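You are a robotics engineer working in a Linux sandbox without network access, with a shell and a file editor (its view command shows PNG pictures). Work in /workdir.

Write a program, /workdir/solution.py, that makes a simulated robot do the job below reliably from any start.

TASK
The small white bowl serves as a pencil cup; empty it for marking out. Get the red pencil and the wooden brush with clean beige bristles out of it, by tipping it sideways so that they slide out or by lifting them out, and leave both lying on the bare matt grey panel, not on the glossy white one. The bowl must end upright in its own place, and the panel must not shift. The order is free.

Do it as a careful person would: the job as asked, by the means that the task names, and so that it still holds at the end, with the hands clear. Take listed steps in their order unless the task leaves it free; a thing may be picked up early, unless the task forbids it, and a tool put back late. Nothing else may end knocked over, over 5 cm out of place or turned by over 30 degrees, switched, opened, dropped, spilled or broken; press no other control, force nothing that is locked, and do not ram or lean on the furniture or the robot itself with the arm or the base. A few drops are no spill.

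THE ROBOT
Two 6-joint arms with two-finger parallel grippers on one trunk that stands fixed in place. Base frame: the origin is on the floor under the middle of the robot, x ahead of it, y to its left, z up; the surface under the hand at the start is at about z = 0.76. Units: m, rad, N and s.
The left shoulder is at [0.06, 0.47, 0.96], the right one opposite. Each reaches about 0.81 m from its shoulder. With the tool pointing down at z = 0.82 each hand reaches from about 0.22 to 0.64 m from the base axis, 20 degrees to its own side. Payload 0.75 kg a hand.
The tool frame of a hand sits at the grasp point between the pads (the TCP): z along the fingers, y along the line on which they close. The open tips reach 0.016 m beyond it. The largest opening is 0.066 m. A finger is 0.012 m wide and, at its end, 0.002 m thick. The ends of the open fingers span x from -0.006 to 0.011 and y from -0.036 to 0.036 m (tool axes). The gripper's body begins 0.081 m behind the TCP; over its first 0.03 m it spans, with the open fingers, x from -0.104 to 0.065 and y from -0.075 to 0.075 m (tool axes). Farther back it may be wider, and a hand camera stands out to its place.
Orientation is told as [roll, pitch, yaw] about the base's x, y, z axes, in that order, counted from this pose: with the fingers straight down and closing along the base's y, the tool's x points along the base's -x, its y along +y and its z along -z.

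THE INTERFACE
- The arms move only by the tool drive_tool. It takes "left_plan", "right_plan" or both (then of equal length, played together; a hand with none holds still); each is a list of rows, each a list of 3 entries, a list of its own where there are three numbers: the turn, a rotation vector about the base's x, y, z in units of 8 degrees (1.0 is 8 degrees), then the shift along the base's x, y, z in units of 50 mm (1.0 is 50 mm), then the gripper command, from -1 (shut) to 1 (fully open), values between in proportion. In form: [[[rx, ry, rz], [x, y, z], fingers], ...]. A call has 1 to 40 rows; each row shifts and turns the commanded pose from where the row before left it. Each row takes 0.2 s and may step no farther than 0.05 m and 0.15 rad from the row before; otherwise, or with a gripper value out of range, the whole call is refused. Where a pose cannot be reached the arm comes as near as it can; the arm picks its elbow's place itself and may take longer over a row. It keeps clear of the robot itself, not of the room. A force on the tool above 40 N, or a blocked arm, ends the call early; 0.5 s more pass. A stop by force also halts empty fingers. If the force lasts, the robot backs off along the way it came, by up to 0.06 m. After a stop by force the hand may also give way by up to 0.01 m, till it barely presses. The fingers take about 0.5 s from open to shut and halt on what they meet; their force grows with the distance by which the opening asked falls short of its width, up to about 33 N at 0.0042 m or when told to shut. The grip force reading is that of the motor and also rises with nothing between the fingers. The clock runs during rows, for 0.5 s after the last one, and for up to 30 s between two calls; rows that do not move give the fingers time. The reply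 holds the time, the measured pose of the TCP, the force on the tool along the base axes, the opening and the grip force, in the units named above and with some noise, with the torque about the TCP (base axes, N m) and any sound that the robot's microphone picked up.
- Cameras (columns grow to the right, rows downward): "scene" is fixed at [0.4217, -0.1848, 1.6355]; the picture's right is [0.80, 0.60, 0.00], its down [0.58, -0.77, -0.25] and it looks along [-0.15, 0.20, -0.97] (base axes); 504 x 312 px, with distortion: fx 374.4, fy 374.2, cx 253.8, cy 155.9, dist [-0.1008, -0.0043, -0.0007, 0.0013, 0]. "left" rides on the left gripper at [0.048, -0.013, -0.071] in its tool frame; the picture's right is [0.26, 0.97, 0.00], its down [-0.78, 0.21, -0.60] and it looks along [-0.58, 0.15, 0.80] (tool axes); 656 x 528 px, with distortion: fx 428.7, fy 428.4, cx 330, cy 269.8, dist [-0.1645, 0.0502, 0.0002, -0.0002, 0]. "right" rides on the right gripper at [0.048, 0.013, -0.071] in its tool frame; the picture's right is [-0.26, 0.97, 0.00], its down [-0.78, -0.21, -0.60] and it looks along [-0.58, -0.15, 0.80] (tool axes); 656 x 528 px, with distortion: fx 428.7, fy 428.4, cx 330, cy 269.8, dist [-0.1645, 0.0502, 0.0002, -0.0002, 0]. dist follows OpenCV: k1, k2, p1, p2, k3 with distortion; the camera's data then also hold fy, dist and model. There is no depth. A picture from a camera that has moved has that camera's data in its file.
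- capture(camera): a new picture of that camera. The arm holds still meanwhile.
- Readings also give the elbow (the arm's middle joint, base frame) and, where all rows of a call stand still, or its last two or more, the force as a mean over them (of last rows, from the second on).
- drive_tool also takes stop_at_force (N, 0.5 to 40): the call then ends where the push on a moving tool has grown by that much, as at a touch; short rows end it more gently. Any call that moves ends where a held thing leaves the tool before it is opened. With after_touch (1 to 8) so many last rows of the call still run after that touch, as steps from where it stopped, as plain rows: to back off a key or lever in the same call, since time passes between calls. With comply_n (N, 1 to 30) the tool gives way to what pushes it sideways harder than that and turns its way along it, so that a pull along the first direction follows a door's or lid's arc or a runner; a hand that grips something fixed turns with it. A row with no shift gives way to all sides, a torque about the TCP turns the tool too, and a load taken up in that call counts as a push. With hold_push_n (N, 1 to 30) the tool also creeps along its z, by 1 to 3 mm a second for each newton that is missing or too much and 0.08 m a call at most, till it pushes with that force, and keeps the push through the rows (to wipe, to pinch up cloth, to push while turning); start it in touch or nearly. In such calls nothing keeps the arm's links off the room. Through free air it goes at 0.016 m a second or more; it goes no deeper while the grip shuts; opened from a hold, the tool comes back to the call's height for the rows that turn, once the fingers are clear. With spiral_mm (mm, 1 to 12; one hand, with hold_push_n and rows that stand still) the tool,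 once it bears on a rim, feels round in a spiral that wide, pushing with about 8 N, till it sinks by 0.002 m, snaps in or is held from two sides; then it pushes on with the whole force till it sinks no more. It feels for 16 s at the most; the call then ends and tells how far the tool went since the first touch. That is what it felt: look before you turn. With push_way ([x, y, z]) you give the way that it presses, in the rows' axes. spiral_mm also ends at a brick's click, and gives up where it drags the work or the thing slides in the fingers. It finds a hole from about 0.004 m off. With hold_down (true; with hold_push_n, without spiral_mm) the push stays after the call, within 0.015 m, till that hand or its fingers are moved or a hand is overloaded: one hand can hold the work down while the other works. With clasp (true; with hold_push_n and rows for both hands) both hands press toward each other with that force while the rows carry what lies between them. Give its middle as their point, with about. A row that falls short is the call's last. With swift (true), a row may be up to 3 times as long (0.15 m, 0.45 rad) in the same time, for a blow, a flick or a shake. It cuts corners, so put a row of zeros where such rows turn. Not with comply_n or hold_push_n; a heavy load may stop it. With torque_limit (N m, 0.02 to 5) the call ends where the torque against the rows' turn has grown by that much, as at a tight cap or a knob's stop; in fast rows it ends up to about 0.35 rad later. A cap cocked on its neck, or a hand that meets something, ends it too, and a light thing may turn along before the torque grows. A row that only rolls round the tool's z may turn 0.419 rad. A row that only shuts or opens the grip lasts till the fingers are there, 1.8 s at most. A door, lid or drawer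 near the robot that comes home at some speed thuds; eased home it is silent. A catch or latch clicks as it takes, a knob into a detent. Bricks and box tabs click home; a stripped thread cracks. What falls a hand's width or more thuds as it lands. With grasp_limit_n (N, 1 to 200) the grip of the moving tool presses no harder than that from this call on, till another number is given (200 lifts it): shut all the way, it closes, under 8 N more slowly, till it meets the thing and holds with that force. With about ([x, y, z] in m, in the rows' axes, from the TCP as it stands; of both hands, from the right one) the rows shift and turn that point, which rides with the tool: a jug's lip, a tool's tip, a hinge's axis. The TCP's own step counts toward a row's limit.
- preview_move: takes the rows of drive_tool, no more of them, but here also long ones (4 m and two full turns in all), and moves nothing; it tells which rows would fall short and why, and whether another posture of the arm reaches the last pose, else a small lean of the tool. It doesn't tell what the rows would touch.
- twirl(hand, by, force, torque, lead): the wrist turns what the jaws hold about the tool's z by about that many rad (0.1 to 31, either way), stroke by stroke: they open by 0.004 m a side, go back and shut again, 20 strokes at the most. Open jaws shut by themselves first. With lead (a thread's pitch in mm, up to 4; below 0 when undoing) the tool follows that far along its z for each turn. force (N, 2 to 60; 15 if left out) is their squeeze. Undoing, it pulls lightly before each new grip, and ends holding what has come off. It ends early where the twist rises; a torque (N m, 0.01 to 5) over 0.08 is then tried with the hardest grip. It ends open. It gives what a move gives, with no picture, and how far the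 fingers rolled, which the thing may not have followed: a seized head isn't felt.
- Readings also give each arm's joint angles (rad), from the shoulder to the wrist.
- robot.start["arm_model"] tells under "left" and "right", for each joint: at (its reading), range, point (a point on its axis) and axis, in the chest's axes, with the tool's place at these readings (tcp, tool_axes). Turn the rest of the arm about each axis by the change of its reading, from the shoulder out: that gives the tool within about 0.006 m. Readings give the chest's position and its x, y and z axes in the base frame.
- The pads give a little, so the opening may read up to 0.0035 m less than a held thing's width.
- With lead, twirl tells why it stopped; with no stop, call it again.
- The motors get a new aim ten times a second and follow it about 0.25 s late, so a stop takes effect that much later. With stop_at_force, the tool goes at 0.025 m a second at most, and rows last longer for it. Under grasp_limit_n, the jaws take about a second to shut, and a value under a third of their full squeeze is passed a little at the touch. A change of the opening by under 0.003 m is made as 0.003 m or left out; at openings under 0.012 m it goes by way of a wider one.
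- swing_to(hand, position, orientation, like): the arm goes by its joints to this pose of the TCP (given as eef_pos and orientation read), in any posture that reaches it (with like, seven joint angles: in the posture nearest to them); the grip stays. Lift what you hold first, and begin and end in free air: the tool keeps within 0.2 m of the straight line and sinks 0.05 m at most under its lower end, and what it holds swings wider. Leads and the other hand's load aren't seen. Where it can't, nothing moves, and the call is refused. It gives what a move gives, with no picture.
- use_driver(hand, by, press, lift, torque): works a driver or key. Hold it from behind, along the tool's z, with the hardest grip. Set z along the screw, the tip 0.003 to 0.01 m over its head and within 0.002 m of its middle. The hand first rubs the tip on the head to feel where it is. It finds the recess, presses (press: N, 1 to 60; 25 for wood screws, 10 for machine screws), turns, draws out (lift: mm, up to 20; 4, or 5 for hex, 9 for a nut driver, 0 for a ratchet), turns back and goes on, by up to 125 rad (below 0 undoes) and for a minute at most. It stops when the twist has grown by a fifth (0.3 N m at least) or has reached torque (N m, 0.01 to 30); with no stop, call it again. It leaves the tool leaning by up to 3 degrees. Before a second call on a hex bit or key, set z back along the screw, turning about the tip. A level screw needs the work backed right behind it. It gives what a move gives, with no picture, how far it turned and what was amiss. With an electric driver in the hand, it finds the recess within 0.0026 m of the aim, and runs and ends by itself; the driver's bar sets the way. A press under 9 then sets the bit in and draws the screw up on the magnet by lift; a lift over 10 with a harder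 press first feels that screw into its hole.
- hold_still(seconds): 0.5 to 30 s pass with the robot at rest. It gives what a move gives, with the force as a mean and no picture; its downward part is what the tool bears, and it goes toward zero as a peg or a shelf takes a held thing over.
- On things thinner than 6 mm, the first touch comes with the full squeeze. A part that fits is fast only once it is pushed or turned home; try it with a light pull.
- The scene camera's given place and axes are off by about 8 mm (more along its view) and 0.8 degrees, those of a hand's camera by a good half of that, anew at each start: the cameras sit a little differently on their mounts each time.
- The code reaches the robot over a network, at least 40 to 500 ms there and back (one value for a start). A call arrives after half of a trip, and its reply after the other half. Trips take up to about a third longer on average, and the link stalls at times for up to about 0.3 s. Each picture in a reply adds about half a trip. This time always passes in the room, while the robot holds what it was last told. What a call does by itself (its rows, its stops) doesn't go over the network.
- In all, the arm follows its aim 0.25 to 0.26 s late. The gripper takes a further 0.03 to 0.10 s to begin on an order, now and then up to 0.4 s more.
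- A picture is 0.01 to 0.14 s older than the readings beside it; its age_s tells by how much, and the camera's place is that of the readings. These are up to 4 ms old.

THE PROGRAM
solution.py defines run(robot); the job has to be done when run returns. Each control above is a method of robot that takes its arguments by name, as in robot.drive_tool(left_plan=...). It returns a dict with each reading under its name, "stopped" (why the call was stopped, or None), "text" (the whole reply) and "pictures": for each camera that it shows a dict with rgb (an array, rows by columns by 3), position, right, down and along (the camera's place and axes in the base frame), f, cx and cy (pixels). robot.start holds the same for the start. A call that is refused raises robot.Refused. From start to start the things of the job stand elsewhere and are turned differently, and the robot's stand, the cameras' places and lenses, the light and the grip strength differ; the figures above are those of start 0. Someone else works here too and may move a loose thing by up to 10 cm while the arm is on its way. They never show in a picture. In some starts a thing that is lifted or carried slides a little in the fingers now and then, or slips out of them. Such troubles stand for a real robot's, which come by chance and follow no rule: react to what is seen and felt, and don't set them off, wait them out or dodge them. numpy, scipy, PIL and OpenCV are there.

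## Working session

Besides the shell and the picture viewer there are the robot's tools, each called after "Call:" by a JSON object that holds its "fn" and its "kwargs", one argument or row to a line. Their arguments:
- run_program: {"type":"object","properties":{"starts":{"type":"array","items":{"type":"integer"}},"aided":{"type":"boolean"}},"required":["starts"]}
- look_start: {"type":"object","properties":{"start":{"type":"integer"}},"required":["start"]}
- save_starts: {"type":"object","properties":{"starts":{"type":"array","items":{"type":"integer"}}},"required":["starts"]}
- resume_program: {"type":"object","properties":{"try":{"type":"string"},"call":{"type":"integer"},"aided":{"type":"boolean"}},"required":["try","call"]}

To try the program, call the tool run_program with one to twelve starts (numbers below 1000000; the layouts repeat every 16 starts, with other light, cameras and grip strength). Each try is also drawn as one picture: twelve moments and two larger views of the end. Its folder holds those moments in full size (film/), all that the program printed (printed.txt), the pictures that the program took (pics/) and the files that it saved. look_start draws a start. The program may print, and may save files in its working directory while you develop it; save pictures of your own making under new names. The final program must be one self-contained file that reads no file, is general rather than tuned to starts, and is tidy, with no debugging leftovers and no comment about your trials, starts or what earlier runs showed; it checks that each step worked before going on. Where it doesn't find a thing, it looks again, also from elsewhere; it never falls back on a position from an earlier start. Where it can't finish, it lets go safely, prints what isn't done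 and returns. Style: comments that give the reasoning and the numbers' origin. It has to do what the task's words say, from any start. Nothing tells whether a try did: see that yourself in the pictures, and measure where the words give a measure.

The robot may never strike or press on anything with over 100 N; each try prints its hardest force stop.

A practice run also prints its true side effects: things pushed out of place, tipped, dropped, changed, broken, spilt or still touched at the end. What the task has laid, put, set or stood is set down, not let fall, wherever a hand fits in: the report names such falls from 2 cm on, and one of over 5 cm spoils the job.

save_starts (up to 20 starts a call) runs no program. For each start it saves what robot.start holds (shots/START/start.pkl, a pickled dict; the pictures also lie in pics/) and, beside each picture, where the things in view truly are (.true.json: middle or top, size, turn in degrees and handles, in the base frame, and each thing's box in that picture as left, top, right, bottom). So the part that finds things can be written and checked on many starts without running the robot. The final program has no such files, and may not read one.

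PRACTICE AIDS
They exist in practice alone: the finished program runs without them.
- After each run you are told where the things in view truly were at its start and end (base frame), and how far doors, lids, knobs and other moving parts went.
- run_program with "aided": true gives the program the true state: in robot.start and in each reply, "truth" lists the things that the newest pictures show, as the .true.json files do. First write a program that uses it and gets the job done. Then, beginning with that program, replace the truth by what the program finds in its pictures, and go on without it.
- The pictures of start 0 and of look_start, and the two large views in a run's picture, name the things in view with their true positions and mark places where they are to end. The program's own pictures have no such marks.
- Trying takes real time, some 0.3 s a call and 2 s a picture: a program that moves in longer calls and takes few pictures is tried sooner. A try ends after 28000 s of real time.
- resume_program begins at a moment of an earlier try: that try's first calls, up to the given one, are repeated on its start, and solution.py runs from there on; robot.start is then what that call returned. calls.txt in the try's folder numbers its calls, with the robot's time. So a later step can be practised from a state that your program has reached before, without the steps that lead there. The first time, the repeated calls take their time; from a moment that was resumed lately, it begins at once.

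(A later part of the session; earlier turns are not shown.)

View /workdir/view/a.png

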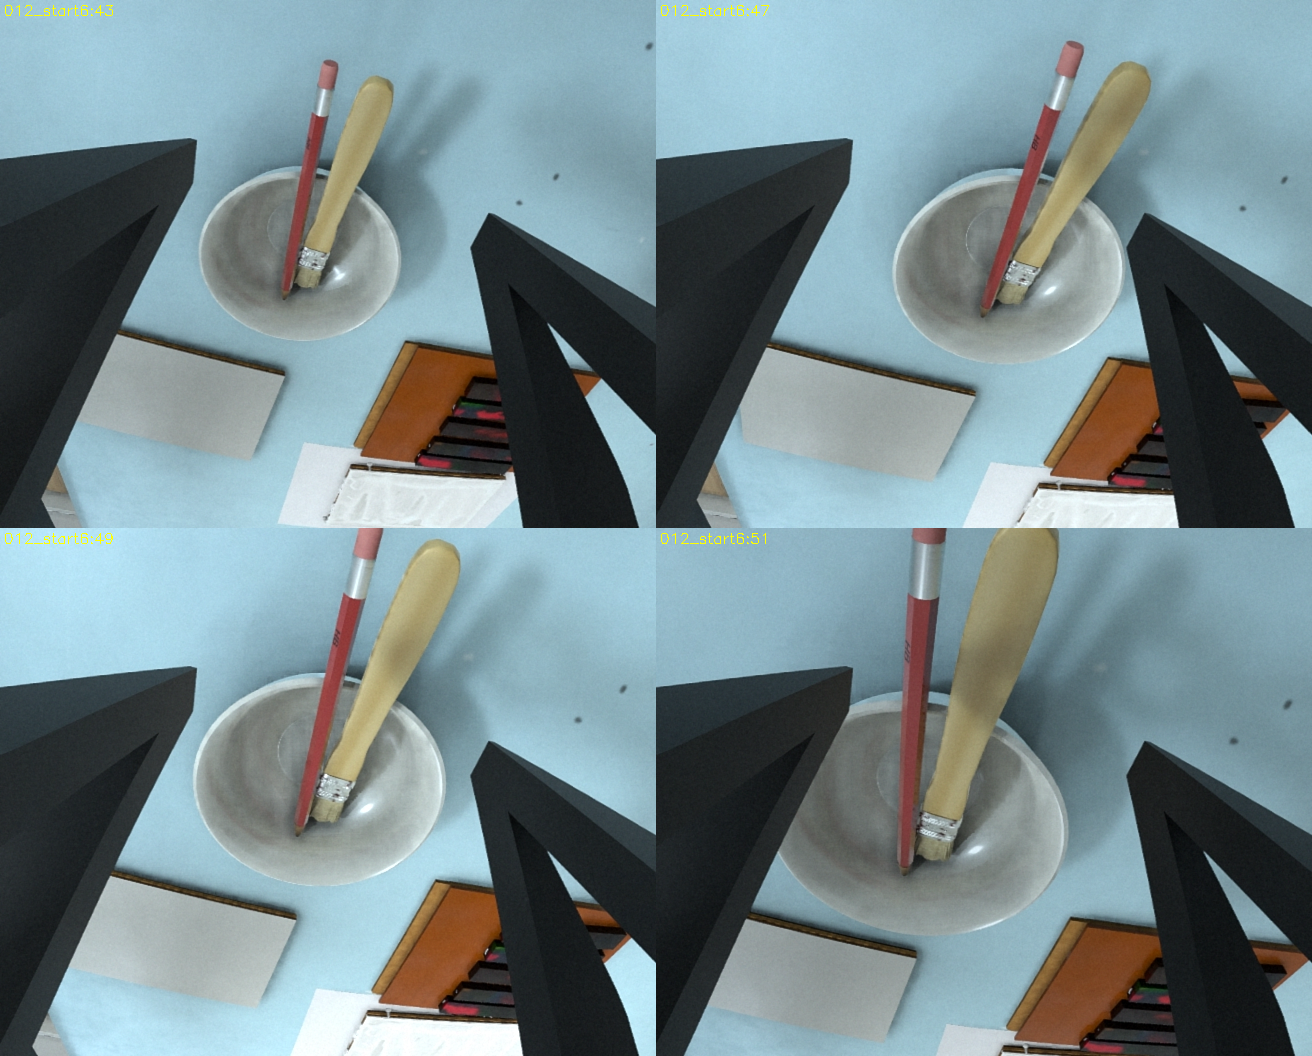

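```bash
cd /workdir && ls && wc -l src/* dev/* && cat src/a_head.py src/b_see.py
```

```text
__pycache__
dev
pics
runs
shots
solution.py
src
start0
view
   126 src/a_head.py
   272 src/b_see.py
   326 src/c_arm.py
   225 src/d_plan.py
   265 src/e_job.py
    14 dev/an1.py
    56 dev/an2.py
    30 dev/an3.py
    18 dev/an4.py
    19 dev/an5.py
    27 dev/an6.py
     6 dev/an7.py
    18 dev/an8.py
    15 dev/an9.py
    18 dev/arm0.py
     4 dev/build.sh
    25 dev/ev.py
    29 dev/exp1.py
    23 dev/exp2.py
    31 dev/fault.py
     2 dev/fbuild.sh
    33 dev/kin0.py
    15 dev/mont.py
     3 dev/nt.sh
    53 dev/spy.py
    26 dev/t_col.py
    15 dev/t_dbg.py
    27 dev/t_fit.py
    32 dev/t_marks.py
    18 dev/t_pan.py
    23 dev/t_plan.py
    25 dev/t_scene.py
    19 dev/t_sight.py
    24 dev/t_size.py
    10 dev/t_view.py
  1872 total
"""Lift the red pencil and the clean brush out of the bowl and lay them on the grey panel.

The scene camera says roughly where things are. A hand then measures them with its own camera,
because only that camera is fixed to the fingers. One thing at a time is taken, carried and set
down, and the bench is surveyed anew after each move, so a slip or a thing that somebody has
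shifted merely leads to another round. Units are m, rad and s, in the base frame.
"""
from collections import Counter
from contextlib import suppress
from copy import copy
from dataclasses import dataclass, replace
from itertools import product

import cv2
import numpy as np
from scipy import ndimage
from scipy.optimize import least_squares, lsq_linear
from scipy.spatial import cKDTree
from scipy.spatial.transform import Rotation

UP = np.array([0.0, 0.0, 1.0])
FINGERS_DOWN = np.diag([-1.0, 1.0, -1.0])  # tool axes at orientation [0, 0, 0]

# The bench and the things' own sizes; where they stand is always taken from pictures.
TABLE_Z = 0.760
PANEL_Z = TABLE_Z + 0.008
PANEL_HALF = np.array([0.149, 0.191]) / 2
RIM_Z = TABLE_Z + 0.051
BOWL_RADIUS = 0.059
BOWL_WALL = ((0.0, 0.028, 0.046, 0.055, 0.0575), (0.004, 0.004, 0.018, 0.035, 0.049))  # radius, height

# The gripper, from the robot's description.
FULL_OPENING = 0.066
TIP_REACH = 0.016  # the tips end this far beyond the TCP
TIP_HALF_WIDTH = 0.006


class Setback(Exception):
    """A step did not work out; the job goes on from a fresh look at the bench."""


def unit(v):
    return v / np.linalg.norm(v, axis=-1, keepdims=True)


def wrap(angle, period=2 * np.pi):
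    return (angle + period / 2) % period - period / 2


def turn(vector):
    """Rotation matrix of a rotation vector."""
    return cv2.Rodrigues(np.asarray(vector, float))[0]


def turn_vector(matrix):
    return Rotation.from_matrix(matrix).as_rotvec()


def heading(yaw, rise=0.0):
    return np.array([np.cos(yaw) * np.cos(rise), np.sin(yaw) * np.cos(rise), np.sin(rise)])


def axes_along(x):
    """Axes with the given x, a level y and z pointing downward."""
    y = unit(np.cross(x, UP))
    return np.stack([x, y, np.cross(x, y)], axis=-1)


def ramp(value, low, high):
    """0 at low, 1 at high, and in proportion between."""
    return np.clip((value - low) / (high - low), 0.0, 1.0)


@dataclass(frozen=True)
class Kind:
    """The pencil or the brush. Places along it count from its middle toward its blunt end."""
    name: str
    length: float
    thickness: float
    gripped: float  # the most that shut fingers read on it; the pads give a little
    widths: tuple  # places along it, and its widths there
    paint: tuple   # where its long one-coloured part begins and ends

    def width(self, place):
        return np.interp(place, *self.widths)


PENCIL = Kind("pencil", 0.172, 0.0075, 0.007, ((-0.086, -0.070), (0.002, 0.008)), (-0.073, 0.062))
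BRUSH = Kind("brush", 0.165, 0.008, 0.015, ((-0.040, -0.025, 0.0, 0.060), (0.017, 0.012, 0.013, 0.019)), (-0.031, 0.0825))
KINDS = (PENCIL, BRUSH)


@dataclass(frozen=True)
class Stick:
    """Where the pencil or the brush is; axis points to its blunt end."""
    kind: Kind
    middle: np.ndarray
    axis: np.ndarray

    def at(self, place):
        return self.middle + np.multiply.outer(place, self.axis)

    def line(self, count=25):
        return self.at(np.linspace(-0.5, 0.5, count) * self.kind.length)

    def shifted(self, shift):
        return replace(self, middle=self.middle + shift)


@dataclass(frozen=True)
class Panel:
    """The grey panel's top face; yaw is the direction of its short side."""
    middle: np.ndarray
    yaw: float

    def local(self, points):
        return ((points - self.middle) @ turn(self.yaw * UP))[..., :2]

    def world(self, local):
        return self.middle + local @ turn(self.yaw * UP)[:, :2].T

    def margin(self, points):
        """How far inside the edge the points are, seen from above."""
        return (PANEL_HALF - np.abs(self.local(points))).min(axis=-1)


# ---------------------------------------------------------------------------- seeing

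class Picture:
    """A picture, the camera's pose, and its colours as log ratios against the blue mat's."""

    def __init__(self, data):
        self.lens = np.array([[data["f"], 0, data["cx"]], [0, data["fy"], data["cy"]], [0, 0, 1.0]])
        self.distortion = np.asarray(data["dist"], float)
        self.place = np.array(data["position"], float)
        self.axes = Rotation.from_matrix(np.array([data["right"], data["down"], data["along"]]).T).as_matrix()
        self.tcp = None  # set for a hand's camera

        # The offset of 6 grey levels keeps the grain of dark pixels out of the ratios.
        logs = np.log(cv2.GaussianBlur(data["rgb"].astype(np.float32), (0, 0), 0.8) + 6)
        red, green, blue = np.moveaxis(logs, -1, 0)
        warm, yellow = red - green, green - blue
        # The mat is the least red of the bright things; its colour stands for light and cast.
        bright = green > np.percentile(green, 90) - 0.7
        smooth = cv2.blur(warm, (7, 7))
        mat = bright & (smooth <= np.percentile(smooth[bright], 25))
        self.warm, self.yellow, self.light = (a - np.median(a[mat]) for a in (warm, yellow, green))

        # The robot is black, and its parts always reach in from the picture's border.
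        dark = (self.light < -0.65) & (self.warm < 0.3) & (self.yellow < 0.3)
        labels, _ = ndimage.label(np.pad(ndimage.binary_opening(dark, border_value=1), 1, constant_values=True))
        self.hidden = labels[1:-1, 1:-1] == labels[0, 0]

    def colour(self, kind):
        """How much each pixel looks like the kind's paint. Sun and shade move warm and yellow
        alike, so differences of the two hold in both. Mat, bowl and panel give up to 0.1, paint 0.35 and up."""
        if kind is PENCIL:
            return self.warm - self.yellow
        return (1.8 * self.yellow - 0.9 * self.warm) * (self.warm < 0.55)  # redder is the orange board

    def greyness(self):
        """1 on grey and white things, 0 on the mat and on coloured or dark ones."""
        return (ramp(self.warm - 0.5 * self.yellow, 0.035, 0.085) * ramp(self.light, -1.2, -0.9)
                * ramp(np.maximum(self.warm, self.yellow), 0.45, 0.35))

    def project(self, points):
        """Pixels of points; those behind or far beside the camera land outside the picture."""
        local = (points - self.place) @ self.axes
        x, y = np.moveaxis(local[..., :2] / np.maximum(local[..., 2:], 1e-6), -1, 0)
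        k1, k2, p1, p2 = self.distortion[:4]
        r2 = np.minimum(x * x + y * y, 1.5)
        gain = 1 + k1 * r2 + k2 * r2 * r2
        bent = np.stack([x * gain + 2 * p1 * x * y + p2 * (r2 + 2 * x * x),
                         y * gain + 2 * p2 * x * y + p1 * (r2 + 2 * y * y)], axis=-1)
        return np.where(r2[..., None] < 1.5, bent * np.diag(self.lens)[:2] + self.lens[:2, 2], -99.0)

    def rays(self, pixels):
        """Unit directions in which the pixels look."""
        flat = cv2.undistortPoints(np.asarray(pixels, float).reshape(-1, 1, 2), self.lens, self.distortion)[:, 0]
        return unit(np.c_[flat, np.ones(len(flat))]) @ self.axes.T

    def on_plane(self, pixels, point, normal):
        rays = self.rays(pixels)
        slope = np.minimum(rays @ normal, -0.05)  # rays that miss the plane end far away
        return self.place + rays * (((point - self.place) @ normal) / slope)[:, None]

    def sample(self, image, points, unseen=np.nan):
        """The image's values at a grid of points, and `unseen` where they are out of sight."""
        pixels = self.project(points).astype(np.float32)
        masked = np.where(self.hidden, np.nan, image).astype(np.float32)
        values = cv2.remap(masked, pixels, None, cv2.INTER_LINEAR, borderValue=np.nan)
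        return np.where(np.isnan(values), np.float32(unseen), values)


CELL = 0.002  # of the maps in which things are sought; about a pixel of the scene camera


def grid(z, near=None, reach=0.0):
    """Level grid of points round a place, or over all of the bench that the hands can reach."""
    (x0, y0), (x1, y1) = ((0.10, -0.65), (0.85, 0.65)) if near is None else (near[:2] - reach, near[:2] + reach)
    x, y = np.meshgrid(np.arange(x0, x1, CELL), np.arange(y0, y1, CELL), indexing="ij")
    return np.stack([x, y, np.full_like(x, z)], axis=-1)


def patch_contrast(grey, inside):
    """For each cell of a greyness map: how much greyer it is just inside an outline than just outside.
    `inside` holds the distance inside the outline; the bands leave 3 mm for blur and perspective."""
    inner, outer = (inside > 0.003) & (inside < 0.020), (inside < -0.003) & (inside > -0.012)
    return cv2.filter2D(grey, -1, (inner / inner.sum() - outer / outer.sum()).astype(np.float32))


def kernel_points(reach):
    steps = np.arange(-round(reach / CELL), round(reach / CELL) + 1) * CELL
    return np.stack(np.meshgrid(steps, steps, [0.0], indexing="ij"), axis=-1)[:, :, 0]


def find_bowl(picture, near=None):
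    """The middle of the bowl's rim, or None. The bowl is the only round grey patch of its size."""
    points = grid(RIM_Z, near, 0.12)
    grey = picture.sample(picture.greyness(), points, 0.5)
    score = patch_contrast(grey, BOWL_RADIUS - np.linalg.norm(kernel_points(0.075), axis=-1))
    best = np.unravel_index(score.argmax(), score.shape)
    return points[best] if score[best] > 0.55 else None


def find_panel(picture, near=None):
    """The grey panel, or None. The white panel lies on white paper, so it has no mat round it,
    and the paper is too large to fit the outline on more than two sides."""
    points = grid(PANEL_Z, None if near is None else near.middle, 0.17)
    grey = picture.sample(picture.greyness(), points, 0.5)
    yaws = np.arange(0, 180, 3) if near is None else np.degrees(near.yaw) + np.arange(-12, 13, 3)
    found, highest = None, 0.65 if near is None else 0.25  # a near look may see only a part of it
    for yaw in np.radians(yaws):
        score = patch_contrast(grey, Panel(np.zeros(3), yaw).margin(kernel_points(0.135)))
        if near is not None:
            # What the picture leaves open stays as it was.
            score -= 2.0 * np.linalg.norm(points - near.middle, axis=-1).astype(np.float32)
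        best = np.unravel_index(score.argmax(), score.shape)
        if score[best] > highest:
            found, highest = Panel(points[best], yaw), score[best]
    return found


def panel_edge_rays(picture, panel, reach):
    """Rays to the top face's edge, sought across the expected outline from the inside outward:
    the first sharp change of colour is the edge, whether the mat or the brown side follows."""
    step = 0.5 * np.linalg.norm(panel.middle - picture.place) / picture.lens[0, 0]  # half a pixel
    across = np.arange(-reach, reach, step)
    lines = []
    for axis, sign in product((0, 1), (-1, 1)):
        along = np.arange(0.008 - PANEL_HALF[1 - axis], PANEL_HALF[1 - axis] - 0.008, 0.001)
        pair = np.meshgrid(sign * (PANEL_HALF[axis] + across), along[:len(along) // 4 * 4])
        lines.append(panel.world(np.stack(pair[::1 - 2 * axis], axis=-1)))
    points = np.concatenate(lines)
    # Four neighbouring lines are averaged against the grain; chroma changes less than light does.
    change = 0.0
    for image, weight in ((picture.warm, 1.0), (picture.yellow, 0.6), (picture.light, 0.25)):
        values = picture.sample(image, points).reshape(-1, 4, len(across)).mean(axis=1)
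        change = change + (weight * ndimage.gaussian_filter1d(values, 1.5, axis=1, order=1)) ** 2
    change = np.sqrt(change)
    points = points.reshape(-1, 4, len(across), 3).mean(axis=1)
    rays = []
    for profile, line in zip(change, points):
        if np.isnan(profile).any() or profile.max() < 0.006:
            continue
        peak = np.argmax(profile > max(0.006, 0.35 * profile.max()))
        while peak + 1 < len(profile) and profile[peak + 1] > profile[peak]:
            peak += 1
        rays.append(line[peak] - picture.place)
    return unit(np.reshape(rays, (-1, 3)))


@dataclass(frozen=True)
class Sighting:
    """A long patch of paint in a picture: its centre line's two ends, laid on an assumed plane."""
    picture: Picture
    ends: np.ndarray
    whole: tuple  # for each end: is it the paint's own end, and not cut off by a finger or the border
    width: float

    def reversed(self):
        return replace(self, ends=self.ends[::-1], whole=self.whole[::-1])

    @property
    def length(self):
        return np.linalg.norm(self.ends[1] - self.ends[0])

    @property
    def axis(self):
        return unit(self.ends[1] - self.ends[0])


def sightings(picture, kind, point, normal):
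    """All patches with the kind's colour and about its width, measured on the given plane."""
    colour = np.where(picture.hidden, 0, picture.colour(kind))
    cut = ndimage.binary_dilation(picture.hidden, iterations=4, border_value=1)
    labels, _ = ndimage.label(colour > 0.17, np.ones((3, 3)))
    found = []
    for label, box in enumerate(ndimage.find_objects(labels), 1):
        patch = labels[box] == label
        if patch.sum() < 30:
            continue
        # The outline lies where the colour has fallen to half; this also sheds reflections.
        parts, _ = ndimage.label(patch & (colour[box] > 0.5 * np.percentile(colour[box][patch], 85)), np.ones((3, 3)))
        rows, columns = np.nonzero(parts == np.bincount(parts[parts > 0]).argmax())
        rows, columns = rows + box[0].start, columns + box[1].start
        if len(rows) >= 30:
            points = picture.on_plane(np.c_[columns, rows], point, normal)
            found.append(centre_line(picture, points, cut[rows, columns], normal))
    widest = max(kind.widths[1])
    return [s for s in found if s and 0.3 * widest < s.width < 1.3 * widest + 0.004]


def centre_line(picture, points, cut, normal):
    """Fits a line through the middles of a patch's slices. It leaves out those that are cut off,
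    and those that bulge because something of the same colour lies behind."""
    origin, count = np.median(points, axis=0), 20
    core = points[np.linalg.norm(points - origin, axis=1) < 0.05]
    if len(core) < 20:
        return None
    axis = np.linalg.svd(core - core.mean(axis=0), full_matrices=False)[2][0]
    side = np.cross(normal, axis)
    along, across = (points - origin) @ axis, (points - origin) @ side
    slices = ((along - along.min()) / (np.ptp(along) + 1e-9) * count).astype(int) == np.arange(count)[:, None]
    slices = slices[slices.any(axis=1)]
    if not 0.03 < np.ptp(along) < 0.25 or len(slices) < 8:
        return None
    bounds = np.array([np.percentile(across[s], (1, 99)) for s in slices])
    places, middles, widths = np.array([along[s].mean() for s in slices]), bounds.mean(axis=1), np.ptp(bounds, axis=1)
    pixel = np.linalg.norm(origin - picture.place) / picture.lens[0, 0]
    sound = ~(slices & cut).any(axis=1) & (widths < 1.3 * np.median(widths) + 2 * pixel)
    used = np.flatnonzero(sound[1:-1]) + 1
    if len(used) < 5:
        return None
    line = np.array([0.0, np.median(middles[used])])
    for _ in range(4):
        errors = np.abs(np.polyval(line, places) - middles)
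        line = np.polyfit(places[used], middles[used], 1, w=1 / (errors[used] + np.median(errors[used]) + 1e-5))
    sound &= errors < 0.002 + 1.5 * pixel
    limits = np.array([along.min(), along.max()])
    ends = origin + np.outer(limits, axis) + np.outer(np.polyval(line, limits), side)
    return Sighting(picture, ends, (sound[:2].all(), sound[-2:].all()), np.median(widths[used]))


def end_mark(sighting, kind):
    """How clearly a second patch of the colour follows beyond a metal ferrule at the sighting's end:
    the pencil's eraser, or beige bristles. Slats and the brush that is white with glue have none."""
    beyond = np.arange(0.003, 0.045 if kind is BRUSH else 0.025, 0.001)
    points = sighting.ends[1] + np.outer(beyond, sighting.axis)
    colour = sighting.picture.sample(sighting.picture.colour(kind), points[None], 0.0)[0]
    return np.minimum(colour - 0.09, colour - np.minimum.accumulate(colour)).max()


def find_stick(picture, kind, bowl, panel):
    """A first estimate of the pencil or the brush anywhere in a picture, or None. In the bowl and on
    the panel there is nothing like them but each other; elsewhere they must show in full."""
    found = []
    for z in (RIM_Z, PANEL_Z):
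        for sighting in sightings(picture, kind, z * UP, UP):
            in_bowl = np.linalg.norm((np.linspace(*sighting.ends, 9) - bowl)[:, :2], axis=1).min() < BOWL_RADIUS - 0.01
            share = sighting.length / np.ptp(kind.paint)
            marks = [end_mark(each, kind) for each in (sighting.reversed(), sighting)]
            in_full = share > 0.7 and all(sighting.whole) and (kind is PENCIL or max(marks) > 0.09)
            on_panel = panel.margin(sighting.ends.mean(axis=0)) > 0
            if in_bowl != (z == RIM_Z) or not 0.45 < share < 1.25 or not (in_bowl or on_panel or in_full):
                continue
            # Order the ends toward the blunt one. Bristles that do not show lie toward the middle.
            remote = np.linalg.norm(sighting.ends - (bowl if in_bowl else panel.middle), axis=1)
            order = marks if kind is PENCIL else -np.array(marks) if max(marks) > 0.09 else remote
            ends = sighting.ends[np.argsort(order)]
            stick = stick_through(kind, ends)
            if in_bowl:
                # With one end in the bowl it leans on the rim, rising by 0.35 of its length.
                inside = np.linalg.norm((stick.line(2) - bowl)[:, :2], axis=1) < BOWL_RADIUS
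                raised, rays = 0.35 * (int(inside[0]) - int(inside[1])) * np.array(kind.paint), ends - picture.place
                stick = stick_through(kind, ends + rays * (raised / rays[:, 2])[:, None])
            found.append((abs(share - 1) - (in_bowl or on_panel), stick))
    return min(found, key=lambda pair: pair[0])[1] if found else None


def stick_through(kind, ends):
    axis = unit(ends[1] - ends[0])
    return Stick(kind, ends.mean(axis=0) - np.mean(kind.paint) * axis, axis)


def sight_stick(picture, guess):
    """The sighting that goes with an estimate, ordered toward the blunt end, or None."""
    kind, frame = guess.kind, axes_along(guess.axis)
    found = []
    for sighting in sightings(picture, kind, guess.middle, -frame[:, 2]):
        sighting = sighting if sighting.axis @ guess.axis > 0 else sighting.reversed()
        along, across, _ = (sighting.ends.mean(axis=0) - guess.at(np.mean(kind.paint))) @ frame
        # The scene camera and the arm's readings together are off by up to 35 mm.
        if abs(across) < 0.04 and abs(along) < 0.06 and sighting.axis @ guess.axis > 0.9:
            found.append(sighting)
    return max(found, key=lambda s: s.length, default=None)
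```

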